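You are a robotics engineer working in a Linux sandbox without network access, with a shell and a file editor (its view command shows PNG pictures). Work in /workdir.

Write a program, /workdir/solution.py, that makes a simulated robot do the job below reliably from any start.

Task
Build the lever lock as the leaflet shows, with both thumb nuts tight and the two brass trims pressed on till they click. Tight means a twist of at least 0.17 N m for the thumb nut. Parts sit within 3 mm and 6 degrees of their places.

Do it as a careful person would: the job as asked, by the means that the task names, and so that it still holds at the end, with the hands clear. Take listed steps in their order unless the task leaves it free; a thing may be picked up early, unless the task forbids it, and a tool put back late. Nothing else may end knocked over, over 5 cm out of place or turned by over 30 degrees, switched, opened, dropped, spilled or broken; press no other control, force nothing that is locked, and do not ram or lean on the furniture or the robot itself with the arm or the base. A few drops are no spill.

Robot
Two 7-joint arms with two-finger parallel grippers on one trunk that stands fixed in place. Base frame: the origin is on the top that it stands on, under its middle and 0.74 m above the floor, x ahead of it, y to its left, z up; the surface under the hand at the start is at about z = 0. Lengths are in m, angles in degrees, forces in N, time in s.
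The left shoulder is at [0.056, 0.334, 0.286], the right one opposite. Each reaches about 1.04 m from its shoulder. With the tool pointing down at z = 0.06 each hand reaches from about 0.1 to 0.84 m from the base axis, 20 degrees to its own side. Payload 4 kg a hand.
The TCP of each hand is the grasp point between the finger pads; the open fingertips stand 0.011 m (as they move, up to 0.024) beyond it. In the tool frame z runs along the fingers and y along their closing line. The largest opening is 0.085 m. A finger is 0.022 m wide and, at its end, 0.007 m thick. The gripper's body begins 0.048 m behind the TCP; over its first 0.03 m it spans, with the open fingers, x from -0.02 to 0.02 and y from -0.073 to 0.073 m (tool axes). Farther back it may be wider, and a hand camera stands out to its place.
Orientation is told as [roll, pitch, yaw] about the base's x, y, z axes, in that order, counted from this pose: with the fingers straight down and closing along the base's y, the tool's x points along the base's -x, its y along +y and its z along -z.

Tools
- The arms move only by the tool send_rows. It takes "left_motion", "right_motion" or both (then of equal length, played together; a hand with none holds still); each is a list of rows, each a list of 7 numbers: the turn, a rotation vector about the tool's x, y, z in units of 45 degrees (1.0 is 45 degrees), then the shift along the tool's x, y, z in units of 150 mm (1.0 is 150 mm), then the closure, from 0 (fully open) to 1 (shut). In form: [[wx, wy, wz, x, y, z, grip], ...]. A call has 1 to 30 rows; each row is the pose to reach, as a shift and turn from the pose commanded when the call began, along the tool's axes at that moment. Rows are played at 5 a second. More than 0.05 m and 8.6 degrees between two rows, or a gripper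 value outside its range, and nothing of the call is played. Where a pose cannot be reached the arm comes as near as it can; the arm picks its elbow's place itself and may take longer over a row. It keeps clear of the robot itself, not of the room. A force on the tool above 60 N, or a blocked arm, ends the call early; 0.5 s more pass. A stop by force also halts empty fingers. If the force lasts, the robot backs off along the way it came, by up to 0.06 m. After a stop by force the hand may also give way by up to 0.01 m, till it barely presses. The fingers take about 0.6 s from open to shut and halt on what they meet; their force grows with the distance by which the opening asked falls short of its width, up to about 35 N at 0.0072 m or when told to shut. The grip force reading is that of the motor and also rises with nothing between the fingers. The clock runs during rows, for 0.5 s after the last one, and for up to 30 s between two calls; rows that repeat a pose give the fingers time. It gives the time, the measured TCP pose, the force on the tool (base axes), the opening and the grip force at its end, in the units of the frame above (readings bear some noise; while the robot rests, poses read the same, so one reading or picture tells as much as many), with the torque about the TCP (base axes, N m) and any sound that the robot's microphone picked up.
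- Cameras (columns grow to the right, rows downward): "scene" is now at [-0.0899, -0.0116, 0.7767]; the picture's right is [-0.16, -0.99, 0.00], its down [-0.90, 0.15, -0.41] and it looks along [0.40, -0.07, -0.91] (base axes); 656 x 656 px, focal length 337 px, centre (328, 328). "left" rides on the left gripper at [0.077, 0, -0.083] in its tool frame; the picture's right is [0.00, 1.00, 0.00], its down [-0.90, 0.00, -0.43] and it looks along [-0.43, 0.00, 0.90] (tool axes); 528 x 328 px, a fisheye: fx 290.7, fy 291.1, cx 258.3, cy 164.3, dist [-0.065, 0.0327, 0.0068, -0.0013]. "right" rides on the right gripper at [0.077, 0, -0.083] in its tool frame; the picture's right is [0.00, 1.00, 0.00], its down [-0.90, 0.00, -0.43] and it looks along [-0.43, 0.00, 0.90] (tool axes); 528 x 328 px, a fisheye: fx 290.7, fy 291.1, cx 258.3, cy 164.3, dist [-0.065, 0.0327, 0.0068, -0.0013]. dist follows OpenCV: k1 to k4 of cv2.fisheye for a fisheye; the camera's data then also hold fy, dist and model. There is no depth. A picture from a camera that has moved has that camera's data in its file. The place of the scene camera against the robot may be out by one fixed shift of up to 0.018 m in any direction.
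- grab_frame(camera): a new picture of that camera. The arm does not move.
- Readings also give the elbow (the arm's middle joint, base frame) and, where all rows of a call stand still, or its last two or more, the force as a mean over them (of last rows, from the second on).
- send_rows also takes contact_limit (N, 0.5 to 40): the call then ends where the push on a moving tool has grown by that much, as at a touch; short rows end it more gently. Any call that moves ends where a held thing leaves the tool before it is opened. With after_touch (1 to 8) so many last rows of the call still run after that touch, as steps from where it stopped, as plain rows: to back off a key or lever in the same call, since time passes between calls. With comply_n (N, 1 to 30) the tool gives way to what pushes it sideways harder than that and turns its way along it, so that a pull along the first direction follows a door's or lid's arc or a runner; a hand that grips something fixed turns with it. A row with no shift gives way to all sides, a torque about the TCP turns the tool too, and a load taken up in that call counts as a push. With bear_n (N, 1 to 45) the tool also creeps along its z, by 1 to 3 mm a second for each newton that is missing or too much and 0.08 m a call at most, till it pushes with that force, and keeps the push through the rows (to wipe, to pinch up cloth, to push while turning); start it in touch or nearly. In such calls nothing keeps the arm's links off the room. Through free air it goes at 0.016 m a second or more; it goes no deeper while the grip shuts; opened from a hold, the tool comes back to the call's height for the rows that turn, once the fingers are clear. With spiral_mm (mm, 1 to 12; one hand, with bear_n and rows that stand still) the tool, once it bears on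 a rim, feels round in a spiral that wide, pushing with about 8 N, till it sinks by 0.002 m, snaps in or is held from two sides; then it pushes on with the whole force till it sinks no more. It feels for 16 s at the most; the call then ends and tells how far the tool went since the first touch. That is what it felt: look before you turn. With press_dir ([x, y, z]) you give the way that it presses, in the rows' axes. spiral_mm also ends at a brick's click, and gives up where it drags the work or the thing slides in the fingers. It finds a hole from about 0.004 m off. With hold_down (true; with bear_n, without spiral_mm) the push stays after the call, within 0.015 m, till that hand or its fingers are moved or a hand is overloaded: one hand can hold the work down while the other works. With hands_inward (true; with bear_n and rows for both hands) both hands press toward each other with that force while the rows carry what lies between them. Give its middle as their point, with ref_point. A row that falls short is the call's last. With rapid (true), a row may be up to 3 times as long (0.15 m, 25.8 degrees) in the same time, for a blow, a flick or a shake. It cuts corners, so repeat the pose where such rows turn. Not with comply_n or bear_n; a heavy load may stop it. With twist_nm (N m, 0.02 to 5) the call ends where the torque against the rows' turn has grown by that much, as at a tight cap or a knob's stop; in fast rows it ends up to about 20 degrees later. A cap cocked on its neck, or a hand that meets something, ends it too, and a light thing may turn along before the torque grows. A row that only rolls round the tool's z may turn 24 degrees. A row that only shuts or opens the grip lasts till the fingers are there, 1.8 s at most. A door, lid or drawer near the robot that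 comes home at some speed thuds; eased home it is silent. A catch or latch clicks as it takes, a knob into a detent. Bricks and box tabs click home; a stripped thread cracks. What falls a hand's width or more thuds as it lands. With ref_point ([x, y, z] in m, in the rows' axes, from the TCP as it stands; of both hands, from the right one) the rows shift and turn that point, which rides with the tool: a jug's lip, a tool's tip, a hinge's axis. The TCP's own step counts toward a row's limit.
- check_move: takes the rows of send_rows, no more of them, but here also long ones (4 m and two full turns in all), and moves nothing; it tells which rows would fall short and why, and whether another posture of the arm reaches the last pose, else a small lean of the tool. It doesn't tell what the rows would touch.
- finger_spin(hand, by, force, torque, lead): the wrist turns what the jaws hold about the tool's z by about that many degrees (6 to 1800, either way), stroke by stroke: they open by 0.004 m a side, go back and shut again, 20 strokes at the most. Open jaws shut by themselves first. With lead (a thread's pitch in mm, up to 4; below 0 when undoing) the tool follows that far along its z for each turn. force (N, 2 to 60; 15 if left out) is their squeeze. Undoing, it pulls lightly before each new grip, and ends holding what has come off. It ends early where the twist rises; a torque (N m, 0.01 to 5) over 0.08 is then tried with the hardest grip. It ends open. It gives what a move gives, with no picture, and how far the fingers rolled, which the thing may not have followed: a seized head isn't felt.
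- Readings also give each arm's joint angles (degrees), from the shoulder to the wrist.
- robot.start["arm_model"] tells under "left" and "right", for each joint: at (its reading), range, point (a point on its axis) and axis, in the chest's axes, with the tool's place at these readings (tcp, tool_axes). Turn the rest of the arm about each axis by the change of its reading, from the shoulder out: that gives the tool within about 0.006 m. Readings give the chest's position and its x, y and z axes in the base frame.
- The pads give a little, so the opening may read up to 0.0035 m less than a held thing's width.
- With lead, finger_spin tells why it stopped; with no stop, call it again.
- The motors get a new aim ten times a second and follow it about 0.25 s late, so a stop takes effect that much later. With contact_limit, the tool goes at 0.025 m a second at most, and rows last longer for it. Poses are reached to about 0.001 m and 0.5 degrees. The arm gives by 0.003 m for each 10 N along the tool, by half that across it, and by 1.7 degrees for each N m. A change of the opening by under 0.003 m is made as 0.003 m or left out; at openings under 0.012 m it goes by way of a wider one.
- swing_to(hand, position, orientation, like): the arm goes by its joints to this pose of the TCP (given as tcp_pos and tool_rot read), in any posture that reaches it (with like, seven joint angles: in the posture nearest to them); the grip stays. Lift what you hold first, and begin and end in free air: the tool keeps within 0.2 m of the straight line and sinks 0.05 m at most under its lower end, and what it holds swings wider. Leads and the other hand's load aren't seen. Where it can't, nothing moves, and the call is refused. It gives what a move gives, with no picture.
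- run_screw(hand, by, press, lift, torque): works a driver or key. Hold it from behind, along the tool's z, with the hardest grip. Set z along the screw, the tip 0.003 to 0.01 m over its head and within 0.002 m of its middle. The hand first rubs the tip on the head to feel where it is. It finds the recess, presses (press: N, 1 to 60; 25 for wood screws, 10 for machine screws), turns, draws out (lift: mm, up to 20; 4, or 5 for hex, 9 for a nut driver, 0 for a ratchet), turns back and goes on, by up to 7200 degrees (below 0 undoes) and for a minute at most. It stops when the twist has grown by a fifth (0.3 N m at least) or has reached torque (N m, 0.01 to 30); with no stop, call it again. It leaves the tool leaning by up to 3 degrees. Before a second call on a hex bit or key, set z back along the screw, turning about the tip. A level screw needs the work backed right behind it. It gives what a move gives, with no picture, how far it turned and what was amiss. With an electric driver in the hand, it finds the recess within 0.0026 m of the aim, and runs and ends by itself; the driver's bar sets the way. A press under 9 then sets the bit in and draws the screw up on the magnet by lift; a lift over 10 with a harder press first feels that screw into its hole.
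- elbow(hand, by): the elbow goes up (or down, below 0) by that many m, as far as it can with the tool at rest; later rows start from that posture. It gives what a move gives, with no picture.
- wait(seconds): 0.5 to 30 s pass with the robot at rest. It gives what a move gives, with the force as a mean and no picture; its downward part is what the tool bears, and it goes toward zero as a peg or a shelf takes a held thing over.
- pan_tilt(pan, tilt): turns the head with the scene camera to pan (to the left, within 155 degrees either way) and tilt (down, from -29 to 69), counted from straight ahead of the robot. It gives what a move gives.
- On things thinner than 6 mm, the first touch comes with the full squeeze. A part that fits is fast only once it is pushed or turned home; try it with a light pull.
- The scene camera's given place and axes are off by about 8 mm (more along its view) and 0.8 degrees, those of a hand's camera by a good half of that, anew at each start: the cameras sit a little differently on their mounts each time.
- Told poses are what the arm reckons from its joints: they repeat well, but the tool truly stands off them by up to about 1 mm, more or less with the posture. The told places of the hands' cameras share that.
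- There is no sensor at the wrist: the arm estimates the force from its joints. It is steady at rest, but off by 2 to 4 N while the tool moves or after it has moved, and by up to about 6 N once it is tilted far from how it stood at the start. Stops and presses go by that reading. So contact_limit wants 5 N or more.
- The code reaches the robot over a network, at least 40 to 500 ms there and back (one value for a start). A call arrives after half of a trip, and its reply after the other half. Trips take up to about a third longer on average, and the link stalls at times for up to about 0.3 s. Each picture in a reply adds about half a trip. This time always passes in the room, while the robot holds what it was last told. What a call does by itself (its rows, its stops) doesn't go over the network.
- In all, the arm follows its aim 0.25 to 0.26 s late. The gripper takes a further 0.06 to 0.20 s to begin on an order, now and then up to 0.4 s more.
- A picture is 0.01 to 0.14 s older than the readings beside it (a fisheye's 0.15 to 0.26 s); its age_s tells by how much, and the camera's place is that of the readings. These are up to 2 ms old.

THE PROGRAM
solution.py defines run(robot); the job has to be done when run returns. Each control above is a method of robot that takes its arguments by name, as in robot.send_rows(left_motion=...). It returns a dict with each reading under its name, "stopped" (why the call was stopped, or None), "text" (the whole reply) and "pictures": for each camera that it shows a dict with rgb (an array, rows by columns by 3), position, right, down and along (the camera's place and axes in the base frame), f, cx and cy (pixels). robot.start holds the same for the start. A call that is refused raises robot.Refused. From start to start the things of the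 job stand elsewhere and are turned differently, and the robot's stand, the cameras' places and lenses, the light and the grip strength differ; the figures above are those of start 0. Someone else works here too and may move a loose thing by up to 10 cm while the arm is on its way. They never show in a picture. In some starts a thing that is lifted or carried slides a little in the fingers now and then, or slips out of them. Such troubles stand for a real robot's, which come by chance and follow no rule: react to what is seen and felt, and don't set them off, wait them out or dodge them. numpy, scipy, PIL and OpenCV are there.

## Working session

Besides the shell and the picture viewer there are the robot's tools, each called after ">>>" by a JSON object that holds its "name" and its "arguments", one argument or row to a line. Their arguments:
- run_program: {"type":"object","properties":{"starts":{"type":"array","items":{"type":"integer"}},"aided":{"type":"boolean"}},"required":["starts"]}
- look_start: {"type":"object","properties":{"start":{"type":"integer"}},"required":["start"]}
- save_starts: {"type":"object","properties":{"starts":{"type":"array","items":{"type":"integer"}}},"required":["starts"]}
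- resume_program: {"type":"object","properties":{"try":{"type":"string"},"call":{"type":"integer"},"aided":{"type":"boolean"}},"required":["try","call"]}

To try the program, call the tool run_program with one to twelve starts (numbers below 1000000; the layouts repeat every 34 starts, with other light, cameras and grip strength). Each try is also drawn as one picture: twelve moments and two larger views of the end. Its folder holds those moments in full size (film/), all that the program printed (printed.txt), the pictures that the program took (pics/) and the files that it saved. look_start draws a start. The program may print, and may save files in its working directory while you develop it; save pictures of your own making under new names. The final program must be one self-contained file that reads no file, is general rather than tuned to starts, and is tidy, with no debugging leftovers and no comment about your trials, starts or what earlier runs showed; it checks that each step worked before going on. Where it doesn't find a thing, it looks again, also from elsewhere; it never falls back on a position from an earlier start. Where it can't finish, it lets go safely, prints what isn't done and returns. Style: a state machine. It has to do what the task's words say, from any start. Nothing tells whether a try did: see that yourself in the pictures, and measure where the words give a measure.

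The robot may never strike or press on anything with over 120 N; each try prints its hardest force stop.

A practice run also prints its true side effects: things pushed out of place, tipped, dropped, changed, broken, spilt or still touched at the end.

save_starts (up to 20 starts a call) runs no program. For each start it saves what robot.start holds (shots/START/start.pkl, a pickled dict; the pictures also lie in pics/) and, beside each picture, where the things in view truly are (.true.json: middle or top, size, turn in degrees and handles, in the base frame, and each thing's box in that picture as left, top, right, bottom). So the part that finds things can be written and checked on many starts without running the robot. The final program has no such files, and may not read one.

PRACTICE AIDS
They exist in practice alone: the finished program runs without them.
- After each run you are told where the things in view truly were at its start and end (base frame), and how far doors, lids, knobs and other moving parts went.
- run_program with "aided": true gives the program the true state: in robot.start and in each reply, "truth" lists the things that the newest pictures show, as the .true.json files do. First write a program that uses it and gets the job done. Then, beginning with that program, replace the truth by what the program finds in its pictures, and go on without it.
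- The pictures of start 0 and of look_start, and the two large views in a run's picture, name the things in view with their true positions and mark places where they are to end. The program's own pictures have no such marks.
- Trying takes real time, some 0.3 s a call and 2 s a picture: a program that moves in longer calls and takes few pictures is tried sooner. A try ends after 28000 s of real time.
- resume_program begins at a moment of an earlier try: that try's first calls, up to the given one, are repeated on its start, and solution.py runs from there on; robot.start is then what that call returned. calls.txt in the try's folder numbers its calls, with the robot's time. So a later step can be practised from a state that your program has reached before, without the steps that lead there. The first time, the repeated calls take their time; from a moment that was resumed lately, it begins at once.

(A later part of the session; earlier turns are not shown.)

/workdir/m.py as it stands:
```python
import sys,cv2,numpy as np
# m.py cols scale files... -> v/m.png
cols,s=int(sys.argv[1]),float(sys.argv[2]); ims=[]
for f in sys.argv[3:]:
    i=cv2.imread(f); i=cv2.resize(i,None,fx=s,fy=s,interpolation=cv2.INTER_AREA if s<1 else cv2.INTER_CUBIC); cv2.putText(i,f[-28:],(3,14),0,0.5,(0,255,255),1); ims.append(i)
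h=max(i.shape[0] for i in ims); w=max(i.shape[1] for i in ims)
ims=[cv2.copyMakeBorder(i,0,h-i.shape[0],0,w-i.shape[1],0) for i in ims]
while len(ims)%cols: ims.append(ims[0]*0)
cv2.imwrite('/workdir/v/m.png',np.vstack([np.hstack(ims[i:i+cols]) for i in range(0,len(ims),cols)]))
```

```bash
cd /workdir; cat src/70_planning.py; cat src/65_views.py
```

```text
# ----------------------------------------------------------------------------------------------
# Choosing how to hold a part so that it can be both taken and put in its place
# ----------------------------------------------------------------------------------------------

# Ways to hold a part, as arrays: the tool's poses in the part's axes, the part's widths and the costs.
Holds = collections.namedtuple("Holds", "tools widths costs")
Stand = collections.namedtuple("Stand", "cost tool opening pose")
Plan = collections.namedtuple("Plan", "cost part arm held width take put final")

LEANS = [0, *(sign * lean for lean in (5, 10, 15, 20, *range(28, 180, 8)) for sign in (1, -1))]
STEEPEST = 60.5
STROKE, POKE = 96, 13


def holds_from(rows):
    return Holds(*map(np.array, zip(*rows)))


@functools.cache
def holds_of(kind, rescue=False):
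    """All ways to hold the part; those that have less of it between the pads cost more."""
    rows = []
    for grip, side, lean in itertools.product([*kind.grips, *kind.rescue * rescue], (-90, 90)[:1 + kind.turns % 2], LEANS):
        closing = turn(y=90) if grip.yaw is None else turn(z=grip.yaw)
        tool = shift(*grip.point) @ closing @ tool_at((0, 0, 0), side, lean)
        acrosses = (0, 4, -4, 7.5, -7.5, 9, -9)[:7 if rescue else 5]
        for (rank, share), across in itertools.product(enumerate((1, 0.78, 0.57, 0.42, 0.25)), acrosses):
            if grip.depth * share > 2:
                rows.append((tool @ shift(across, 0, grip.depth * share - tip_depth(grip.width)), grip.width,
                             grip.cost + 0.6 * rank + abs(across) / 5 + 4 * (kind is KNOB and lean < -10)))
    return holds_from(rows)


def way_out(tool):
    """The steepest direction in which the pads slide off what they hold."""
    return unit(UP - tool[:3, 1] * tool[2, 1])


def backed(tool, distance):
    return shift(*way_out(tool) * distance) @ tool


def swung(start, end):
    """The shortest turn from one direction to another."""
    return turn(*unit(np.cross(start, end) + (1e-9, 0, 0)) * np.degrees(np.arccos(np.clip(start @ end, -1, 1))))


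def load_of(kind, held):
    """Balls round a part that is held in this pose of the tool's axes."""
    box = np.array(list(itertools.product(*np.linspace(kind.shape.points.min(0), kind.shape.points.max(0), 3).T)))
    return np.c_[apply(held, box), np.full(len(box), 4)]


@functools.cache
def outer_faces(kind):
    """The faces of the part's hull, each as its normal divided by its distance from the centre of mass."""
    planes = np.unique(ConvexHull(kind.shape.points - kind.shape.centre).equations.round(3), axis=0)
    return planes[:, :3] / -planes[:, 3:]


def tumbles(kind, tool, width, tried):
    """Ways to let go of a part that is held so: the directions in its axes that point down, the heights and the costs.

    What counts most is how near to a good rest the part will topple. Directions near the `tried` ones cost more."""
    good = np.array([-(rest @ twin)[2, :3] for rest in kind.rests[:None if kind in (KEY, KNOB) else 1] for twin in kind.twins])
    slants = [(turn(z=yaw) @ turn(y=slant))[:3, 2] for slant in (25, 42, 55) for yaw in range(0, 360, 45)]
    downs = np.r_[[good[np.argmax(good @ tool[:3, 2])]], np.array([UP, *slants]) @ tool[:3, :3].T]
    faces, landed = outer_faces(kind), downs[:, None] + 0.13 * np.r_[np.eye(3), -np.eye(3)]
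    for _ in range(6):
        landed = unit(faces[np.argmax(landed @ faces.T, -1)])
    part, hand = ((points @ downs.T).max(0) for points in (kind.shape.points, apply(tool, hand_corners(width + 10))))
    heights, upright = np.maximum(0, 0.8 + hand - part), downs @ tool[:3, 2]
    costs = 12 * np.arccos(np.clip((landed @ good.T).max(-1), -1, 1)).mean(1) + 2 * np.arccos(np.clip((downs @ good.T).max(1), -1, 1))
    costs += 4 * sum(downs @ old > 0.96 for old in tried)
    usable = (upright > 0.52) & (np.ptp(kind.shape.points @ downs.T, axis=0) < 100)
    return downs, heights, np.where(usable, costs + heights / 3 + 2 * (1 - upright), np.inf)


def strokes(nut, tool):
    """The poses between which the tool turns to run the nut down."""
    return [about(nut, share * STROKE) @ tool for share in (-0.5, 0, 0.5)]


class Site:
    """A pose at which a part is to be taken or put, among the things round it.

    At its `seat` in the lock a steep slant costs more, and a nut needs room for the hand's strokes.
    Only the holds with the indices `among` are thought of. In a tight spot the fingers may come down `askew`,
    opened wider, and turn the part by that angle as they shut. Their closing line may slope by the sine `roll`.
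    Tool poses near the `failed` ones cost more. The pads open by `play` more than the part's width as they pass it."""

    def __init__(self, room, kind, pose, things, holds, failed, seat=False, among=slice(None), askew=0, roll=0.6, play=1.5):
        self.room, self.kind, self.pose, self.holds, self.failed, self.seat = room, kind, pose, holds, failed, seat
        self.around, self.owns, self.play = Relief(apply(pose, kind.middle), things), {}, play
        self.wider, pose = round(26 * np.tan(np.radians(abs(askew)))), about(pose @ shift(*kind.middle), askew) @ pose
        self.poses, self.known, self.unreached = pose @ np.array(kind.twins), {}, set()
        slants = np.full((len(holds.costs), len(self.poses)), np.inf)
        if not askew or self.around.headroom(apply(pose, 0.8 * kind.shape.points + 0.2 * kind.middle)) > 0:
            slants[among] = self._slants(self.poses @ holds.tools[among, None], holds.widths[among, None] + self.wider, roll)
        self.costs = slants / 12 + (np.maximum(slants - 20, 0) / 6 if seat else 0) + np.sqrt(abs(askew)) / 2
        self.floors = self.costs.min(1)
        self.fingers = functools.cache(self._fingers)

    def _own_room(self, points, way=UP):
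        """How far the points could go on against this direction before one of them meets the part itself."""
        key = tuple(np.round(way * 30))
        if key not in self.owns:
            frame = shift(z=300) @ swung(way, UP) @ shift(*-apply(self.pose, self.kind.middle))
            self.owns[key] = frame, Relief(frame[:3, 3] * 0, [(self.kind.shape, frame @ self.pose)])
        frame, relief = self.owns[key]
        return relief.headroom(apply(frame, points))

    def _slants(self, tools, widths, roll):
        """How much each of these tool poses slants, the closing line's slope counted in; infinite where it is of no use."""
        slants, slopes = np.degrees(np.arccos(np.clip(-tools[..., 2, 2], -1, 1))), np.abs(tools[..., 2, 1])
        usable = (slants <= STEEPEST) & (slopes < roll)
        for width in np.unique(widths):
            some = usable & (widths == width)
            near, clear = (hand_corners(width + play) @ tools[some][:, :3, :3].transpose(0, 2, 1) + tools[some][:, None, :3, 3]
                           for play in (1.5, self.play))
            usable[some] = (self.around.headroom(near) > 0) & ((self._own_room(clear) > 0) | (slopes[some] > 0.03))
        return np.where(usable, slants + 20 * slopes, np.inf)

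    def _fingers(self, hold, twin):
        """The cost of the cramped room that the fingers have here, and how far to open them; None if they have none."""
        tool, width = self.poses[twin] @ self.holds.tools[hold], self.holds.widths[hold] + self.wider
        way = way_out(tool)
        if self._own_room(apply(tool, hand_points(width + self.play)), way) < 0:
            return None
        for cost, spare, margin in ((0, 10, 3), (0.3, 6, 2.5), (0.8, 4.5, 1.5), (1.6, 4, 0.5), (3, 3, 0), (6, 1, 0)):
            points = apply(tool, hand_points(width - self.wider, width + spare))
            swept = points + np.arange(0, 61 if way[2] < 0.999 else 1, 10)[:, None, None] * way
            if self.around.headroom(swept, margin).min() > 0.4 and self._own_room(points[-2 * len(FINGER_BODY.points):], way) > 0:
                if self.room.clearance(points[::7]) > margin:
                    cost += sum(3 for old in self.failed if np.all(apart(old, tool) < (8, 12)))
                    return cost, max(width + max(spare, 3), 12.5)
        return None

    def reached(self, arm, stand):
        """Whether the arm can come down to this stand."""
        tool = stand.tool
        attitude = arm.side, *np.round(tool[:3, :3] * 20).ravel()
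        if attitude not in self.unreached:
            turns = strokes(stand.pose, tool) if self.seat and self.kind is NUT else []
            way = [backed(tool, 45), tool] if abs(tool[2, 1]) > 0.05 else [tool]
            if self.room.stance(arm.limb, [raised(way[0], load_of(self.kind, inverse(tool) @ stand.pose)), *way, *turns]):
                return True
        self.unreached.add(attitude)
        return False

    def stand(self, arm, hold):
        """The best way for this arm to stand here with the hold of this index; None if there is none."""
        if (arm.side, hold) not in self.known:
            options = []
            for twin in np.flatnonzero(np.isfinite(self.costs[hold])):
                tool = self.poses[twin] @ self.holds.tools[hold]
                bend = arm.limb.bend(tool)
                room = self.fingers(hold, twin) if 22 < bend < 146 else None
                if room:
                    roll = abs(arm.limb.sketch(tool)[6])
                    ease = max(0, 45 - bend) / 15 + max(0, bend - 135) / 10 + roll / 400 + max(0, roll - 150) / 8
                    ease += np.interp(length(tool[:2, 3] - arm.limb.shoulder[:2] * (1, -1)), (80, 140, 280), (12, 1.4, 0))
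                    options.append(Stand(room[0] + ease + self.costs[hold, twin], tool, room[1], self.poses[twin]))
            options.sort(key=lambda option: option.cost)
            self.known[arm.side, hold] = next((option for option in options if self.reached(arm, option)), None)
        return self.known[arm.side, hold]

    def handy(self, arms):
        """Indices of the holds that can be used here, as far as the tool's attitude tells."""
        holds, found = np.argsort(self.holds.costs + self.floors)[:np.isfinite(self.floors).sum()], set()
        attitudes = list(map(tuple, np.round(self.holds.tools[holds, :3, :3], 2).reshape(-1, 9)))
        for hold, attitude in zip(holds, attitudes):
            if attitude not in found and any(self.stand(arm, hold) for arm in arms):
                found.add(attitude)
        return holds[[attitude in found for attitude in attitudes]]


def best_plan(arms, part, here, there, limit=np.inf):
    """The cheapest way under the limit for one arm to bring the part from one site to the other, or None."""
    best, holds = None, here.holds
    floors = holds.costs + here.floors + there.floors
    for hold in np.argsort(floors):
        if floors[hold] >= limit:
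            break
        for arm in arms:
            put = there.stand(arm, hold)
            take = put and here.stand(arm, hold)
            if take and holds.costs[hold] + take.cost + put.cost < limit:
                limit = holds.costs[hold] + take.cost + put.cost
                best = Plan(limit, part, arm, inverse(holds.tools[hold]), holds.widths[hold], take, put, there.seat)
    return best


class Planner:
    def __init__(self, bench):
        self.bench, self.failed, self.tumbled = bench, [], []

    def site(self, part, pose, holds=None, **options):
        return Site(self.bench.room, part.kind, pose, self.bench.things(part), holds or holds_of(part.kind), self.failed, **options)

    def free_spots(self, part):
        """Places on the bench where the part can be set down, those with most room and nearest the case first."""
        spots = apply(self.bench.case, grid(range(-400, 341, 30), range(-280, 181, 30), 0))
        things = [apply(self.bench.case, CASE.points[::5]), *(other.points for other in self.bench.loose if other is not part)]
        room = self.bench.room
        gaps = np.min([cdist(spots[:, :2], np.concatenate(things)[:, :2]).min(1), room.workplace(spots),
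                       room.robot(spots + 100 * UP) - 40], 0) - part.kind.radius
        covered = np.any([Delaunay(points[:, :2]).find_simplex(spots[:, :2]) >= 0 for points in things], 0)
        costs = length(spots - self.bench.case[:3, 3]) - 5 * np.minimum(gaps, 50)
        return spaced((spots[index] for index in np.argsort(costs) if gaps[index] > 12 and not covered[index]), 80)

    def stops(self, part, spot):
        """The poses in which the part can rest at this spot."""
        return [planar(*spot, yaw) @ rest for rest in part.kind.rests
                for yaw in range(0, 360 // (part.kind.turns if abs(rest[2, 2]) > 0.99 else 1), 45)]

    def plan(self, arms, parts, goal):
        """How to bring one of the parts to the goal, or else to a stop on the way; None if there is no way."""
        first = parts[0]
        if first.strayed and first.kind not in (KEY, KNOB) and first.kind.tilt(first.pose) > 12:
            return self.rescue(arms, first)
        there = self.site(first, goal, seat=True)
        best = self._cheapest(arms, [(part, self.site(part, part.pose)) for part in parts], there)
        if not best or best.take.opening < best.width + 3.5:
            skews = [(part, self.site(part, part.pose, askew=askew)) for askew in (12, -12, 24, -24, 36, -36)
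                     for part in parts if part.kind.turns < ROUND or 10 < tilt_of(part.pose) < 170]
            best = self._cheapest(arms, skews, there, best)
        return best or self.rescue(arms, first)

    def _cheapest(self, arms, heres, there, best=None):
        for part, here in heres:
            best = best_plan(arms, part, here, there, best.cost if best else np.inf) or best
        if best and (best.cost < 10 or len(heres) > 2):
            return best
        puts, limit = there.handy(arms), best.cost - 3 if best else np.inf
        for part, here in heres:
            takes = here.handy(arms)
            for count, spot in enumerate(self.free_spots(part)[:8] if len(takes) and len(puts) else []):
                if best and count > 2 - len(heres):
                    break
                for stop in self.stops(part, spot):
                    second = best_plan(arms, part, self.site(part, stop, among=puts), there, limit)
                    first = second and best_plan(arms, part, here, self.site(part, stop, among=takes), limit - second.cost)
                    if first:
                        best, limit = first, first.cost + second.cost - 1
        return best

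    def stand(self, plan, pose, **options):
        """The stand for the plan's arm and hold with the part in this pose; None if there is none."""
        holds = holds_from([(inverse(plan.held), plan.width, 0)])
        return self.site(plan.part, pose, holds, play=4, **options).stand(plan.arm, 0)

    def rescue(self, arms, part):
        """How to take a part that lies badly and to let it go at a free spot, as near to upright as can be; or None."""
        holds, best, tried = holds_of(part.kind, rescue=True), None, set()
        ends = functools.cache(lambda hold: tumbles(part.kind, holds.tools[hold], holds.widths[hold], self.tumbled)[2].min())
        for askew in (0, 15, -15, 30, -30):
            here = self.site(part, part.pose, holds, askew=askew)
            floors = {hold: holds.costs[hold] + here.floors[hold] + ends(hold) for hold in np.flatnonzero(np.isfinite(here.floors))}
            for hold, arm in itertools.product(sorted(floors, key=floors.get), arms):
                limit, attitude = best.cost if best else np.inf, (arm.side, *np.round(holds.tools[hold, :3, :3], 2).ravel())
                if floors[hold] >= limit or len(tried) > (8 if best else 40):
                    break
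                take = attitude not in tried and here.stand(arm, hold)
                if take and holds.costs[hold] + take.cost + ends(hold) < limit:
                    tried.add(attitude)
                    best = self.way_down(Plan(holds.costs[hold] + take.cost, part, arm, inverse(holds.tools[hold]),
                                              holds.widths[hold], take, None, False), limit) or best
        return best

    def way_down(self, plan, limit=np.inf):
        """The plan changed so that it lets the held part go on the bench; None if that cannot be done under the limit."""
        kind, spots = plan.part.kind, self.free_spots(plan.part)[:6]
        for down, height, cost in sorted(zip(*tumbles(kind, inverse(plan.held), plan.width, self.tumbled)), key=lambda way: way[2]):
            for spot in spots if plan.cost + cost < limit else []:
                poses = (planar(*spot[:2], height, yaw) @ kind.resting(swung(down, -UP)) for yaw in range(0, 360, 45))
                if stands := [stand for pose in poses if (stand := self.stand(plan, pose, roll=0.85))]:
                    return plan._replace(cost=plan.cost + cost, put=min(stands, key=lambda stand: stand.cost), final=False)
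        return None

    def pokes(self, arms, part):
        """Arms and tool poses that have both fingertips on a fitted part, beside its hole; the best first."""
        top = *part.kind.middle[:2], part.kind.shape.high[2] + 1
        holds = holds_from([(tool_at(top, yaw, lean) @ shift(-11 * np.sign(lean), 0, -tip_depth(POKE)), POKE, 0)
                            for yaw in range(0, 360 // part.kind.turns, 30) for lean in LEANS[:11]])
        site = self.site(part, part.pose, holds)
        options = [(stand.cost + rank - tilt_of(stand.tool) / 4, arm, stand.tool) for rank, arm in enumerate(arms)
                   for hold in range(len(holds.costs)) if (stand := site.stand(arm, hold))]
        if not options:
            raise NoWay("no hand gets there to press")
        return [option[1:] for option in sorted(options, key=lambda option: option[0])]


# ----------------------------------------------------------------------------------------------
# Choosing views of the bench
# ----------------------------------------------------------------------------------------------

class Lookout:
    def __init__(self, cell):
        self.cell, self.clear, self.sight, self.screens = cell, {}, None, ()
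        for arm in cell.arms:
            lens = arm.lens
            hidden = np.max([lens.silhouette(*finger) for finger in lens.fingers], 0)
            self.clear[arm] = cv2.erode(1 - hidden, np.ones((25, 25), np.uint8), borderValue=0).astype(bool)

    def framed(self, arm, tool, spots):
        """Which spots lie near enough, well inside the picture and beside the fingers."""
        local, clear = apply(inverse(tool @ arm.mount), spots), self.clear[arm]
        pixels = np.clip(arm.lens.pixels(local).astype(int), 0, np.array(clear.shape[::-1]) - 1)
        return clear[pixels[:, 1], pixels[:, 0]] & (length(local) < self.sight)

    def shown(self, arm, tool, joints, spots):
        """Which of those are hidden neither by the robot nor by a leaflet or the screens."""
        shown = self.framed(arm, tool, spots)
        balls = np.r_[arm_balls(arm.limb, joints)[:12], self.cell.other(arm).balls]
        eye = (tool @ arm.mount)[:3, 3]
        shown[shown] = self.cell.room.in_sight(eye, spots[shown], balls) & ~hidden_by(self.screens, spots[shown], eye)
        return shown

    def views(self, spots, height, avoid=()):
        """Arms and tool poses that show the most spots for the least travel, best first."""
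        cells = np.unique(np.round((spots - spots.mean(0))[:, :2] / 90), axis=0) * 90 + spots.mean(0)[:2]
        options = []
        for arm, place, yaw, lean in itertools.product(self.cell.arms, cells, range(0, 360, 30), (-15, 10)):
            ahead = 77 - (height + 83) * np.tan(np.radians(15 + lean))
            tool = tool_at(apply(planar(*place, height, yaw), [ahead, 0, 0]), yaw, lean)
            joints = arm.limb.sketch(tool)
            eye = (tool @ arm.mount)[:3, 3]
            if 22 < joints[3] < 142 and all(length(eye - other) > 70 for other in avoid):
                cost = 1 + np.abs(joints - arm.joints).max() / 120 + 0.2 * (lean > 0)
                options.append((-self.framed(arm, tool, spots).sum() / cost, len(options), cost, arm, tool))
        heapq.heapify(options)
        while options and options[0][0] < 0:
            _, index, cost, arm, tool = heapq.heappop(options)
            if cost is None:
                yield arm, tool
                continue
            path = self.cell.room.stance(arm.limb, [tool], roomy=True)
            if path:
                crowded = ball_gap(arm_balls(arm.limb, path[0]), self.cell.other(arm).balls) < 35
                count = (self.framed(arm, tool, spots) if crowded else self.shown(arm, tool, path[0], spots)).sum()
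                heapq.heappush(options, (-count / (cost + crowded), index, None, arm, tool))

    def look(self, spots, height, avoid=(), sight=450, screens=()):
        """Takes the best picture of the spots from within `sight` of them; gives it with the spots that it shows."""
        self.sight, self.screens = sight, screens
        for arm, tool in itertools.islice(self.views(spots, height, avoid), 12):
            try:
                self.cell.travel(arm, [tool], roomy=True)
            except NoWay:
                continue
            arm.open()
            return arm.look(), self.shown(arm, arm.tool, arm.joints, spots)
        raise NoWay("no camera gets a view of that place")
```

```bash
cd /workdir; cat src/60_arm.py; cat dev/r_dev.py; cat dev/r_inj.py; cat l.sh; cat dev/pk.py
```

```text
# ----------------------------------------------------------------------------------------------
# The robot's controls
# ----------------------------------------------------------------------------------------------

class Arm:
    def __init__(self, cell, side):
        self.cell, self.side = cell, side
        self.limb = Limb(cell.reading["arm_model"][side], np.array(cell.reading["chest position"]))
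        self.aim, self.asked_opening = self.tool, WIDE
        self.mount, self.frames = CAMERA_MOUNT, []
        self.load, self.gripped = NO_LOAD, None
        self.lens = self.picture(cell.reading["pictures"][side])

    def read(self, name):
        return np.array(self.cell.reading[f"{self.side}_{name}"], float)

    @property
    def tool(self):
        pose = shift(*self.read("tcp_pos") * 1000)
        pose[:3, :3] = Rotation.from_euler("xyz", self.read("tool_rot"), degrees=True).as_matrix()
        return pose @ DOWN

    @property
    def opening(self):
        return float(self.read("width")) * 1000

    @property
    def joints(self):
        return self.read("joint angles")

    @property
    def twist(self):
        """The torque round the upright on the hand, in N m: the mean of its reading and of what the arm's give tells."""
        return (self.read("wrist_torque")[2] + yaw_of(self.tool @ inverse(self.aim)) / 1.7) / 2

    @property
    def balls(self):
        return arm_balls(self.limb, self.joints, self.load)

    def play(self, poses, opening=None, **options):
        """Plays one row for each pose, with one opening or one for each; tells why the call was stopped, if it was."""
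        openings = np.broadcast_to(self.asked_opening if opening is None else opening, len(poses))
        self.asked_opening = float(openings[-1])
        steps = [inverse(self.aim) @ pose for pose in poses]
        rows = np.c_[[rotation_vector(step) / 45 for step in steps], [step[:3, 3] / 150 for step in steps],
                     np.clip(1 - openings / WIDE, 0, 1)].tolist()
        reply = self.cell.call("send_rows", **{f"{self.side}_motion": rows}, **options)
        stopped = reply["stopped"] or ("out of reach" in reply["text"] and "out of reach")
        if stopped and "row's line" in stopped:
            way = poses[-1][:3, 3] - self.aim[:3, 3]
            self.aim = between(self.aim, poses[-1], (self.tool[:3, 3] - self.aim[:3, 3]) @ way / (way @ way + 1e-9))
        else:
            self.aim = self.tool if stopped else poses[-1]
        self.check_grip(reply)
        return stopped

    def check_grip(self, reply):
        if self.gripped and ("left the tool" in (reply["stopped"] or "") or self.opening < 2):
            self.load, self.gripped = NO_LOAD, None
            raise Slipped(f"it slipped out of the {self.side} hand")
        if self.gripped and self.opening < self.gripped - 3.5:
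            self.gripped = self.opening
            raise Trouble(f"it has turned in the {self.side} hand")

    def move(self, target, opening=None, step=45.0, rest=0, **options):
        """Goes straight to the target, `step` mm a row."""
        start, change = self.aim, inverse(self.aim) @ target
        count = int(max(length(change[:3, 3]) / step, length(rotation_vector(change)) / 8)) + 1
        poses = [between(start, target, (row + 1) / count) for row in range(count)] + [target] * rest
        for first in range(0, len(poses), 30):
            stopped = self.play(poses[first:first + 30], opening, **options)
            if stopped:
                return stopped
        return None

    def feel(self, target, step=1.2):
        """Goes gently toward the target, until something stops it twice."""
        for _ in range(2):
            if not self.move(target, step=step, contact_limit=6) or length(self.aim[:3, 3] - target[:3, 3]) < 1.5:
                return

    def open(self, opening=WIDE):
        self.load, self.gripped = NO_LOAD, None
        if opening != self.asked_opening:
            self.play([self.aim] * 3, opening)

    def close_on(self, width):
        """Shuts the fingers; tells whether they met something of this width."""
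        self.play([self.aim] * 3, 0)
        return self.holds(width)

    def holds(self, width):
        return abs(self.opening - width + 0.5) < 2.5

    def swing(self, joints, tool=None, halvings=3):
        """Goes by the joints to this posture. A swing that is refused is made in halves or, if it is short, in rows."""
        tool = self.limb.frames(joints)[2] if tool is None else tool
        angles = Rotation.from_matrix((tool @ DOWN)[:3, :3]).as_euler("xyz", degrees=True)
        try:
            reply = self.cell.call("swing_to", hand=self.side, position=(tool[:3, 3] / 1000).tolist(),
                                   orientation=angles.tolist(), like=joints.tolist())
        except NoWay:
            if np.abs(joints - self.joints).max() > 25 and halvings:
                self.swing((joints + self.joints) / 2, None, halvings - 1)
                return self.swing(joints, tool, halvings - 1)
            if np.abs(joints - self.joints).max() > 25:
                raise
            stopped = self.move(tool, step=15, contact_limit=15)
        else:
            stopped = reply["stopped"]
            self.aim = self.tool if stopped else tool
            self.check_grip(reply)
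        if stopped or length(self.tool[:3, 3] - tool[:3, 3]) > 15:
            raise Trouble(f"the {self.side} arm was stopped on its way")

    def rise(self):
        above = raised(self.aim, self.load)
        above = self.cell.room.aloft(above, self.load) if self.cell.room else above
        if above[2, 3] > self.aim[2, 3] + 3:
            self.move(above, step=25)

    def picture(self, frame):
        """The frame as a picture from this hand; the first ones with open fingers also place the camera."""
        if self.opening > WIDE - 0.6 and len(self.frames) < 8:
            mount, worth = measure_mount([*self.frames, frame], self.mount if self.frames else None)
            if worth > 0.62:
                self.mount, self.frames = mount, [*self.frames, frame]
        picture = Picture(frame, self.side, self.tool, self.opening)
        picture.pose = self.tool @ self.mount
        return picture

    def look(self):
        time.sleep(0.3)
        picture = self.picture(self.cell.call("grab_frame", camera=self.side)["pictures"][self.side])
        picture.balls = np.r_[self.balls[:12], self.cell.other(self).balls]
        return picture


class Cell:
    """The robot with both arms, in its room."""

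    def __init__(self, robot):
        self.robot, self.reading = robot, robot.start
        self.arms = [Arm(self, side) for side in ("left", "right")]
        self.room, self.sounds = None, set()

    def call(self, name, **arguments):
        try:
            reply = getattr(self.robot, name)(**arguments)
        except self.robot.Refused as refusal:
            raise NoWay(f"{name} was refused: {refusal}") from None
        if "left_tcp_pos" in reply:
            self.reading = reply
        self.sounds.update(line[6:].strip() for line in reply["text"].splitlines() if line.startswith("heard:"))
        return reply

    def other(self, arm):
        return self.arms[arm is self.arms[0]]

    def travel(self, arm, tools, roomy=False):
        """Takes the hand to the first pose, in a posture from which it can go straight on to the others."""
        for first in self.room.aloft(tools[0], arm.load), tools[0]:
            if path := self.room.stance(arm.limb, [first, *tools], roomy):
                break
        else:
            raise NoWay(f"the {arm.side} hand does not reach there")
        arm.rise()
        stops = self.clear_route(arm, path)
        for joints in stops[:-1]:
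            arm.swing(joints)
        arm.swing(stops[-1], first)
        if first[2, 3] > tools[0][2, 3]:
            arm.move(tools[0], step=15, contact_limit=12)

    def clear_route(self, arm, path):
        """Postures that lead the arm to the path's start. The other arm makes way, or else is passed where it stands."""
        other, there = self.other(arm), np.concatenate([arm_balls(arm.limb, joints) for joints in path])
        route = self.room.route(arm.limb, arm.joints, path[0], arm.load)
        if route and self.make_way(other, np.r_[route[1], there]):
            return route[0]
        if self.make_way(other, there) or (self.make_way(arm, other.balls[4:] + (0, 0, 0, 60)) and self.make_way(other, there)):
            if route := self.room.route(arm.limb, arm.joints, path[0], arm.load, other.balls):
                return route[0]
        raise NoWay(f"the {arm.side} hand finds no way there")

    def passes(self, arm, tool):
        """Whether the arm can go straight to this pose from where it is, clear of the room and the other arm."""
        joints = arm.joints
        for share in np.linspace(0.2, 1, 5):
            joints = arm.limb.solve(joints, between(arm.aim, tool, share))
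            balls = arm_balls(arm.limb, joints, arm.load)
            if not arm.limb.easy(joints) or min(self.room.gap(balls), ball_gap(balls, self.other(arm).balls) - 15) < 8:
                return False
        return True

    def bring(self, arm, tools, points, things):
        """Like `travel`, for a hand whose load, with these points, is to stay low over the things on the bench."""
        path = self.room.stance(arm.limb, tools)
        ends = np.array([arm.aim[:3, 3], tools[0][:3, 3]])
        relief = Relief(ends.mean(0), things, length(ends[1] - ends[0]) / 2 + 350)
        route = path and self.room.skim(arm.limb, arm.joints, path[0], arm.load, points, relief)
        if not route or not self.make_way(self.other(arm), np.concatenate([route[1], *(arm_balls(arm.limb, joints) for joints in path)])):
            note("high carry")
            return self.travel(arm, [raised(tools[0], arm.load), *tools])
        stops = route[0]
        arm.move(shift(z=max(0, arm.limb.frames(stops[0])[2][2, 3] - arm.aim[2, 3])) @ arm.aim, step=8)
        for joints in stops[1:]:
            arm.swing(joints)

    def make_way(self, arm, swept):
        """Parks the arm clear of the swept balls, if it is among them; tells whether it is clear now."""
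        enough = min(35, ball_gap(arm.balls[:1], swept) - 8)
        if ball_gap(arm.balls, swept) > enough:
            return True
        arm.rise()
        spots = []
        for bearing, radius, height in itertools.product(range(-160, 161, 16), (130, 200, 300, 420, 560), (340, 480)):
            joints = self.room.tucked(arm.limb, np.r_[bearing, 20, 0, 90, 0, 70, arm.joints[6]], radius, height)
            balls = arm_balls(arm.limb, joints, arm.load)
            gap = ball_gap(balls, swept)
            if gap > enough and self.room.gap(balls) > 20 and arm.limb.within(joints):
                behind = any(self.room.gap(arm_balls(arm.limb, share)) < 0 for share in np.linspace(joints, [0, *joints[1:]], 12))
                spots.append((np.abs(joints - arm.joints).max() - 0.4 * min(gap, 250) + 150 * behind, joints))
        spots = [joints for _, joints in sorted(spots, key=lambda spot: spot[0])]
        for joints, effort in (*zip(spots[:20], itertools.repeat(0)), *zip(spots[:9:4], itertools.repeat(1000))):
            route = self.room.route(arm.limb, arm.joints, joints, arm.load, self.other(arm).balls, effort)
            if route:
                for stop in route[0]:
                    arm.swing(stop)
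                return True
        return False

    def stand_back(self, point):
        """Takes each arm away from the point and from the other arm, as far as that can be done."""
        for arm in self.arms:
            with contextlib.suppress(NoWay):
                self.make_way(arm, np.r_[[[*point, 200]], self.other(arm).balls[4:] + (0, 0, 0, 60)])


# ---- development harness ----
import pickle, glob, os, json, traceback
np.set_printoptions(precision=2,suppress=True,linewidth=200)
_G=dict(n=0,calls=0,pic=0,job=None,state='')
_KINDS={K.name:K for K in [s[0] for s in STEPS]+BOARDS}
def _fmt(a):
    if isinstance(a,(float,np.floating)): return '%.2f'%a
    if isinstance(a,np.ndarray): return '['+' '.join('%.2f'%x for x in a.ravel())+']'
    return str(a)
def note(*a):
    with open('log.txt','a') as f: f.write('%d %.0fs '%(_G['calls'],_G.get('t',0))+' '.join(map(_fmt,a))+'\n')
def show(pic,items,s=3):
    im=cv2.resize(np.ascontiguousarray(pic.rgb[:,:,::-1]),None,fx=s,fy=s,interpolation=cv2.INTER_CUBIC)
    for k,(sh,T) in enumerate(items):
        idx,_=pic.visible(sh,T,[o for o in items if o[0] is not sh])
        for q in pic.project(apply(T,sh.points[idx]))*s+(s-1)/2:
            cv2.circle(im,tuple(np.round(q*16).astype(int)),9,[(0,255,0),(255,0,255),(0,0,255),(255,255,0)][k%4],-1,cv2.LINE_AA,4)
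    cv2.imwrite('o%03d_%s.jpg'%(_G['pic'],_G['state']),cv2.rotate(im,cv2.ROTATE_180),[1,88])
class _P(pickle.Pickler):
    def persistent_id(self,o):
        if isinstance(o,Kind): return ('K',o.name)
        if o is _G['robot']: return ('R',)
        if isinstance(o,type) and globals().get(o.__name__) is o and o.__module__==Job.__module__: return ('T',o.__name__)
        if isinstance(o,Shape):
            for k,v in globals().items():
                if v is o: return ('T',k)
            for k,v in _KINDS.items():
                if v.shape is o: return ('S',k)
    def reducer_override(self,o):
        if isinstance(o,Picture):
            d={k:v for k,v in vars(o).items() if k in('camera','tool','opening','fingers','rgb','focal','centre','fisheye','told','pose','balls')}
            d['tints']={}
            return object.__new__,(Picture,),d
        return NotImplemented
class _U(pickle.Unpickler):
    def persistent_load(self,p):
        return _KINDS[p[1]] if p[0]=='K' else _G['robot'] if p[0]=='R' else _KINDS[p[1]].shape if p[0]=='S' else globals()[p[1]]
Picture.image=functools.cached_property(lambda s:s.rgb.astype(np.float32)); Picture.image.__set_name__(Picture,'image')
def _dump(o,f):
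    with open(f,'wb') as h: _P(h).dump(o)
def _load(f):
    with open(f,'rb') as h: return _U(h).load()
_call=Cell.call
def _logged(self,name,**k):
    try: r=_call(self,name,**k)
    except NoWay as e: note('REFUSED',name,e,{a:np.round(b,3).tolist() if a!='hand' else b for a,b in k.items() if 'motion' not in a}); raise
    finally: _G['calls']+=1
    _G['t']=r.get('time_s',_G.get('t',0)); _G['last']=r
    extra=[l for l in r.get('text','').split('\n') if not l.startswith(('left','right','time_s','chest','head pan','taken','stopped','strokes','fingers rolled'))]
    if r.get('stopped') and 'as much as was asked' not in r['stopped'] or extra: note('!!',name,r.get('stopped'),extra)
    with open('text.txt','a') as f: f.write('#%d %s %s\n%s\n'%(_G['calls'],name,{a:b for a,b in k.items() if 'motion' not in a},r.get('text','')))
    return r
Cell.call=_logged
_play=Arm.play
def _played(self,poses,*a,**k):
    r=_play(self,poses,*a,**k)
    with open('aims.txt','a') as f: f.write(json.dumps([_G['calls'],self.side,bool(r),poses[-1].tolist(),self.tool.tolist(),self.joints.tolist(),self.read('ft_force').tolist()])+'\n')
    return r
Arm.play=_played
_look=Arm.look
def _saved(self):
    p=_look(self); _G['pic']+=1; _dump(p,'p%03d_%s.pkl'%(_G['pic'],_G['state'])); return p
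Arm.look=_saved
def _key(r): return '%.4f_%.4f_%.1f'%(sum(r['left_tcp_pos']),sum(r['right_tcp_pos']),r['time_s'])
def _hook(job,state):
    _G['state']=state.__name__; _G['job']=job
    if _G.get('last') and job.bench:
        keep=job.cell.reading; job.cell.reading={k:v for k,v in keep.items() if k not in('pictures','truth')}
        os.makedirs('st',exist_ok=True); f='st/%s.pkl'%_key(keep)
        if not os.path.exists(f): _dump((job,state.__name__,_G['calls'],_G['pic']),f)
        job.cell.reading=keep
    note('>>',state.__name__,len(job.bench.fitted) if job.bench else '')
def _wrap(name):
    f=getattr(Job,name)
    @functools.wraps(f)
    def g(self,*a):
        if _G.get('depth'): return f(self,*a)
        _hook(self,g); t0=time.process_time(); _G['depth']=1
        try:
            if STOP(self,name): return None
            return f(self,*a)
        except (Trouble,Stuck) as e: note('TROUBLE',name,e); raise
        except Exception: note('EXCEPTION',traceback.format_exc()); raise
        finally:
            _G['depth']=0
            if time.process_time()-t0>8: note('cpu',time.process_time()-t0)
    setattr(Job,name,g)
def STOP(job,name): return False
_run=run
def run(robot):
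    _G['robot']=robot
    for n in STATES: _wrap(n)
    try:
        if robot.start['time_s']>0.5:
            num=lambda k:np.array(list(map(float,k.split('_'))))*(100,100,1)
            f=min(sorted(glob.glob('/workdir/runs/*_%s/st/*.pkl'%os.getcwd().split('_')[-1]),reverse=True),key=lambda f:round(length(num(os.path.basename(f)[:-4])-num(_key(robot.start))),1))
            note('key',_key(robot.start))
            job,name,_G['calls'],_G['pic']=_load(f); job.cell.reading=robot.start; note('resumed',f)
            job.run(RESUME(job,name))
        else: _run(robot)
    except Exception: note(traceback.format_exc()); print(traceback.format_exc()[-600:])
def RESUME(job,name): return getattr(job,name)
STATES='find_case survey seek examine accept note_slip pass_over choose approach grasp gauge carry align insert screw press release inspect note_done recover set_down give_up finish'.split()


# ---- injected drops ----
_START=int(os.getcwd().split('start')[-1]); _R=np.random.default_rng(_START)
_EVERY=int(open('/workdir/dev/every.txt').read())
_DROPS={s:(_R.choice(['lift','mid','mid','case','high']),_R.uniform(0.15,0.95)) for s in range(20) if (s+_START)%_EVERY==0}
def _drop(job,where):
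    arm=job.arm; note('INJECT',job.kind.name,where,apply(inverse(job.bench.case),apply(arm.tool@job.plan.held,job.kind.middle)))
    g=arm.gripped; arm.gripped=None; arm.play([arm.aim]*4,arm.opening+10); arm.gripped=g; arm.play([arm.aim]*3,0)
    note('INJECT failed',arm.opening)
_bring=Cell.bring
def _brought(self,arm,tools,points,things):
    job=_G['job']; d=_DROPS.pop(len(job.bench.fitted),None)
    if not d: return _bring(self,arm,tools,points,things)
    if d[0]=='lift': _drop(job,'lift')
    if d[0]=='high': arm.move(shift(z=25)@arm.aim,step=8); _drop(job,'high')
    total=length((tools[0]-arm.aim)[:2,3]); sw=Arm.swing
    def swing(a,*x):
        sw(a,*x)
        if a is arm and d[0]=='mid' and length((tools[0]-arm.aim)[:2,3])<d[1]*total: _drop(job,'mid')
    Arm.swing=swing
    try: _bring(self,arm,tools,points,things)
    finally: Arm.swing=sw
    _drop(job,'case')
Cell.bring=_brought
#!/bin/bash
# l.sh RUN_START [from pattern] [n lines] : condensed log
d=$(ls -d /workdir/runs/${1%_*}*_start${1#*_} | tail -1)
grep -v -e '>>' -e ' ~' -e ' cpu ' $d/log.txt | awk '/ scan /{n++; if(n>3) next} !/ scan /{n=0} {print}' | grep -m1 -A${3:-400} -e "${2:-.}" | cut -c1-${W:-170}
"""tools + loaders for the harness' pickles"""
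exec(open('/workdir/dev/tools.py').read())
_n,_s=note,show
exec(open('/workdir/dev/r_dev.py').read())
note,show=_n,_s
_G['robot']=object()
def rundir(r): return sorted(glob.glob(f'/workdir/runs/{r}*'))[-1]
def pic(r,n):
    f=glob.glob(f'{rundir(r)}/p{n:03d}_*.pkl')[0]; p=_load(f); p.name=os.path.basename(f)[:-4]; return p
def states(r):
    """call number -> (job, state name, calls, pics)"""
    out=[]
    for f in glob.glob(f'{rundir(r)}/st/*.pkl'): out.append((float(f[:-4].split('_')[-1]),f))
    return [f for _,f in sorted(out)]
def state_at(r,t):
    return _load(min(states(r),key=lambda f:abs(float(f[:-4].split('_')[-1])-t)))
def raw(p,s=2,box=None):
    return overlay(p,[],s=s,box=box or [0,0,528,328])
```

```bash
cd /workdir; W=220 ./l.sh 030_start319 "spring" 30 2>/dev/null || true; ls runs | tail -20
```

```text
029_start273
029_start278
029_start279
029_start284
029_start285
029_start289
029_start293
029_start295
029_start296
029_start300
030_start306
030_start307
030_start308
030_start309
030_start310
030_start311
030_start314
030_start315
030_start316
030_start319
```

```bash
cd /workdir; W=220 ./l.sh 030_319 "plan spring" 30; ls runs/030_start319 | head -60
```

```text
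10 57s plan spring left 10.32 True 0.00 0.00 0.99 6.08 12.80 0.00
13 90s close look 0.78 [-1.75 1.75 -0.00] [0.00 0.00 -3.87] 0
16 96s down [-0.21 0.09 -0.10] 16.80 16.80
17 97s closed 13.20 12.80 [-0.70 -0.30 -0.80]
29 112s held [0.93 0.14 0.14 0.11]
29 112s align 0.65 [-0.04 -0.62 0.50] held 0.93 [0.24 -0.06 0.27] [-0.00 0.39 0.29]
32 117s insert [0.04 0.47 8.10] [1.00 1.00 0.00]
34 118s held [0.75 0.08 0.09 0.54]
34 118s align 0.67 [-0.24 -0.57 0.68] held 0.75 [-0.12 0.12 0.33] [0.00 -0.35 -0.33]
36 123s insert [-0.14 0.39 0.29] [-0.20 1.20 4.80]
42 129s sits 1.38 [0.15 0.20 -0.09] [-0.01 -0.05 -1.33]
42 129s plan latch bolt left 4.56 False 20.00 20.00 2.16 1.70 8.00 0.00
46 158s close look 0.86 [0.23 -0.24 0.00] [0.00 -0.00 0.26] 0
49 164s down [0.34 -0.14 -0.13] 18.00 17.90
50 166s closed 8.10 8.00 [-0.30 1.40 -1.10]
51 167s high carry
58 188s insert [0.37 -0.16 -0.10] [-0.10 0.90 -2.90]
62 192s plan latch bolt right 4.10 True 0.00 0.00 1.15 1.65 8.00 0.00
68 212s close look 0.81 [-0.55 -0.35 0.00] [-0.00 -0.00 0.12] 0
71 218s down [0.17 -0.23 -0.47] 18.00 17.60
72 220s closed 8.10 8.00 [0.90 -0.30 1.40]
86 234s held [0.83 0.59 0.57 0.60]
86 234s align 0.65 [-0.11 -0.60 1.08] held 0.83 [-0.10 0.13 0.45] [-0.02 -0.79 -0.19]
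88 240s insert [-0.00 0.06 -1.71] [0.30 0.30 0.60]
94 247s sits 1.70 [-0.15 -0.26 -0.40] [-0.06 -0.25 -0.20]
94 247s plan snib left 10.73 False 52.00 52.00 5.19 4.34 28.00 0.00
97 277s close look 0.54 [0.91 1.99 -0.00] [0.00 -0.00 0.35] 0
100 283s down [0.18 -0.37 0.08] 32.50 32.50
101 285s closed 28.00 28.00 [1.50 0.10 -0.20]
103 288s INJECT snib high [-148.04 -113.05 54.90]
105 291s TROUBLE carry it slipped out of the left hand
aims.txt
calls.txt
film
film.png
log.txt
o007_align.jpg
o008_align.jpg
o009_inspect.jpg
o012_align.jpg
o013_inspect.jpg
o015_examine.jpg
o016_approach.jpg
o018_examine.jpg
o019_approach.jpg
o020_align.jpg
o021_inspect.jpg
o023_align.jpg
o024_inspect.jpg
o026_align.jpg
o027_inspect.jpg
o030_examine.jpg
o032_examine.jpg
o034_examine.jpg
o036_examine.jpg
p001_find_case.pkl
p002_survey.pkl
p003_survey.pkl
p004_survey.pkl
p005_survey.pkl
p006_approach.pkl
p007_align.pkl
p008_align.pkl
p009_inspect.pkl
p010_approach.pkl
p011_approach.pkl
p012_align.pkl
p013_inspect.pkl
p014_approach.pkl
p015_examine.pkl
p016_approach.pkl
p017_examine.pkl
p018_examine.pkl
p019_approach.pkl
p020_align.pkl
p021_inspect.pkl
p022_approach.pkl
p023_align.pkl
p024_inspect.pkl
p025_approach.pkl
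p026_align.pkl
p027_inspect.pkl
p028_approach.pkl
p029_examine.pkl
p030_examine.pkl
p031_examine.pkl
p032_examine.pkl
p033_examine.pkl
p034_examine.pkl
p035_examine.pkl
p036_examine.pkl
```

```bash
cd /workdir; grep -n -e '!!' -e TROUBLE -e INJECT runs/030_start311/log.txt | grep -v "push on the tool\|contact" | cut -c1-260 | head -60
```

```text
47:69 174s INJECT latch bolt mid [-139.41 169.82 39.82]
48:71 177s TROUBLE carry it slipped out of the left hand
116:178 362s INJECT dead bolt lift [-239.92 126.28 32.60]
117:180 365s TROUBLE carry it slipped out of the left hand
186:281 531s INJECT yellow lever lift [-120.97 179.32 37.60]
187:283 535s TROUBLE carry it slipped out of the left hand
200:301 579s TROUBLE grasp the fingers did not close on it
242:382 737s !! send_rows stopped in row 3 (left hand): the force on the tool passed its limit at 60 N (the readings are from after the stop); the commanded pose is now the measured one ['stops so far: 1, the hardest at 60 N']
244:383 739s !! send_rows None ['stops so far: 1, the hardest at 60 N']
245:383 739s TROUBLE grasp the fingers did not close on it
247:384 741s !! send_rows None ['stops so far: 1, the hardest at 60 N']
248:385 742s !! send_rows None ['stops so far: 1, the hardest at 60 N']
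249:386 746s !! swing_to None ['stops so far: 1, the hardest at 60 N']
252:387 749s !! swing_to None ['stops so far: 1, the hardest at 60 N']
253:389 751s !! send_rows None ['stops so far: 1, the hardest at 60 N']
254:390 755s !! swing_to None ['stops so far: 1, the hardest at 60 N']
255:391 758s !! swing_to None ['stops so far: 1, the hardest at 60 N']
256:392 760s !! send_rows None ['stops so far: 1, the hardest at 60 N']
262:394 770s !! send_rows None ['stops so far: 1, the hardest at 60 N']
263:395 774s !! swing_to None ['stops so far: 1, the hardest at 60 N']
264:396 777s !! swing_to None ['stops so far: 1, the hardest at 60 N']
265:397 778s !! send_rows None ['stops so far: 1, the hardest at 60 N']
268:399 781s !! send_rows None ['stops so far: 1, the hardest at 60 N']
269:400 783s !! send_rows None ['stops so far: 1, the hardest at 60 N']
270:401 784s !! send_rows None ['stops so far: 1, the hardest at 60 N']
272:402 787s !! send_rows None ['stops so far: 1, the hardest at 60 N']
274:403 788s !! send_rows None ['stops so far: 1, the hardest at 60 N']
275:403 788s TROUBLE grasp the fingers did not close on it
277:404 790s !! send_rows None ['stops so far: 1, the hardest at 60 N']
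278:405 792s !! send_rows None ['stops so far: 1, the hardest at 60 N']
279:406 800s !! swing_to None ['stops so far: 1, the hardest at 60 N']
280:407 803s !! swing_to None ['stops so far: 1, the hardest at 60 N']
283:408 806s !! swing_to None ['stops so far: 1, the hardest at 60 N']
284:409 808s !! send_rows None ['stops so far: 1, the hardest at 60 N']
285:411 810s !! send_rows None ['stops so far: 1, the hardest at 60 N']
286:412 813s !! swing_to None ['stops so far: 1, the hardest at 60 N']
287:413 816s !! swing_to None ['stops so far: 1, the hardest at 60 N']
293:415 822s !! send_rows None ['stops so far: 1, the hardest at 60 N']
294:416 824s !! swing_to None ['stops so far: 1, the hardest at 60 N']
295:417 826s !! send_rows None ['stops so far: 1, the hardest at 60 N']
298:419 828s !! send_rows None ['stops so far: 1, the hardest at 60 N']
299:420 830s !! send_rows None ['stops so far: 1, the hardest at 60 N']
300:421 832s !! send_rows None ['stops so far: 1, the hardest at 60 N']
302:422 834s !! send_rows None ['stops so far: 1, the hardest at 60 N']
304:423 836s !! send_rows None ['stops so far: 1, the hardest at 60 N']
306:424 839s !! swing_to None ['stops so far: 1, the hardest at 60 N']
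307:425 841s !! send_rows None ['stops so far: 1, the hardest at 60 N']
308:426 842s !! swing_to None ['stops so far: 1, the hardest at 60 N']
309:427 843s !! swing_to None ['stops so far: 1, the hardest at 60 N']
310:428 844s !! swing_to None ['stops so far: 1, the hardest at 60 N']
311:429 846s !! swing_to None ['stops so far: 1, the hardest at 60 N']
312:430 847s !! swing_to None ['stops so far: 1, the hardest at 60 N']
313:431 849s !! swing_to None ['stops so far: 1, the hardest at 60 N']
314:432 850s !! swing_to None ['stops so far: 1, the hardest at 60 N']
315:433 851s !! swing_to None ['stops so far: 1, the hardest at 60 N']
316:434 852s !! swing_to None ['stops so far: 1, the hardest at 60 N']
317:435 854s !! swing_to None ['stops so far: 1, the hardest at 60 N']
318:436 855s !! swing_to None ['stops so far: 1, the hardest at 60 N']
319:437 856s !! swing_to None ['stops so far: 1, the hardest at 60 N']
320:438 858s !! send_rows None ['stops so far: 1, the hardest at 60 N']
```

```bash
cd /workdir; sed -n 186,305p runs/030_start311/log.txt | grep -v "stops so far: 1, the hardest at 60 N'\]$" | grep -v ">>" | cut -c1-200; python m.py 2 0.6 runs/030_start319/o008_align.jpg runs/030_start319/o009_inspect.jpg runs/030_start319/o012_align.jpg runs/030_start319/o013_inspect.jpg
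```

```text
281 531s INJECT yellow lever lift [-120.97 179.32 37.60]
283 535s TROUBLE carry it slipped out of the left hand
292 550s identify [0.45 0.71]
292 550s examined 0.71 [472.38 409.09 10.68] [-0.95 -1.39 -7.39] 2.23 [210.13 7.58]
292 550s plan yellow lever left 4.89 False 2.78 5.00 0.28 0.90 63.00 0.00
296 567s close look 0.60 [0.03 0.14 -0.01] [-0.00 -0.00 -0.10] 2
299 574s down [0.16 0.00 0.09] 73.00 73.20
300 576s closed 0.00 63.00
301 579s TROUBLE grasp the fingers did not close on it
311 595s identify [0.30 0.74]
311 595s examined 0.74 [472.81 396.64 10.17] [0.25 -12.40 -0.51] 2.37 [205.44 9.11]
311 595s plan yellow lever left 5.58 False 2.65 5.00 0.27 0.96 63.00 0.00
315 609s close look 0.69 [0.07 0.13 -0.00] [0.00 -0.00 -0.01] 2
318 616s down [0.03 0.72 -0.15] 73.00 73.20
319 617s closed 62.90 63.00 [-0.40 -0.90 -1.00]
332 636s insert [-0.07 0.51 0.90] [0.60 -0.50 -0.70]
344 655s identify [0.46 0.51]
344 655s examined 0.51 [253.20 479.56 2.07] [-0.21 -0.22 0.07] 0.48 [169.00 45.51]
344 655s plan yellow lever left 5.66 False 15.31 15.00 2.00 1.26 26.00 0.00
348 676s close look 0.80 [0.27 0.13 0.00] [-0.00 0.00 0.01] 2
351 682s down [0.18 -0.22 -0.77] 36.00 35.70
352 684s closed 26.00 26.00 [-0.70 -0.30 0.20]
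363 702s insert [-0.23 -0.10 0.68] [0.70 -1.60 -0.70]
374 718s identify [0.53 0.59]
374 718s examined 0.59 [252.77 479.85 2.10] [-0.64 0.07 0.10] 0.00 [169.35 135.47]
374 718s plan yellow lever left 4.27 False 5.00 5.00 1.17 0.49 26 0.00
378 729s close look 0.74 [0.10 -0.01 -0.00] [0.00 -0.00 -0.09] 2
381 736s down [0.13 0.23 0.03] 36 36.00
382 737s closed 0.00 26
383 739s TROUBLE grasp the fingers did not close on it
393 760s identify [0.07 0.46]
393 760s examined 0.46 [237.69 495.07 2.39] [-15.13 15.14 0.29] 0.72 [187.22 129.02]
393 760s plan yellow lever right 10.05 False 28.15 28.00 5.91 2.91 26.00 0.00
398 778s close look 0.76 [-0.04 -0.54 0.01] [-0.00 -0.00 -0.14] 2
401 784s down [0.59 0.01 0.03] 51.00 51.20
402 787s closed 0.00 26.00
403 788s TROUBLE grasp the fingers did not close on it
414 816s identify [0.03 0.46]
414 816s examined 0.46 [207.86 503.64 2.32] [-30.11 8.97 -0.07] 0.48 [204.69 134.78]
414 816s plan yellow lever left 5.64 False 10.06 10.00 1.45 0.89 26 0.00
418 826s close look 0.34 [0.10 -0.16 0.00] [-0.00 0.00 0.23] 2
421 832s down [-0.04 -0.07 0.50] 36 36.00
422 834s closed 26.00 26 [-0.30 -0.80 0.00]
```

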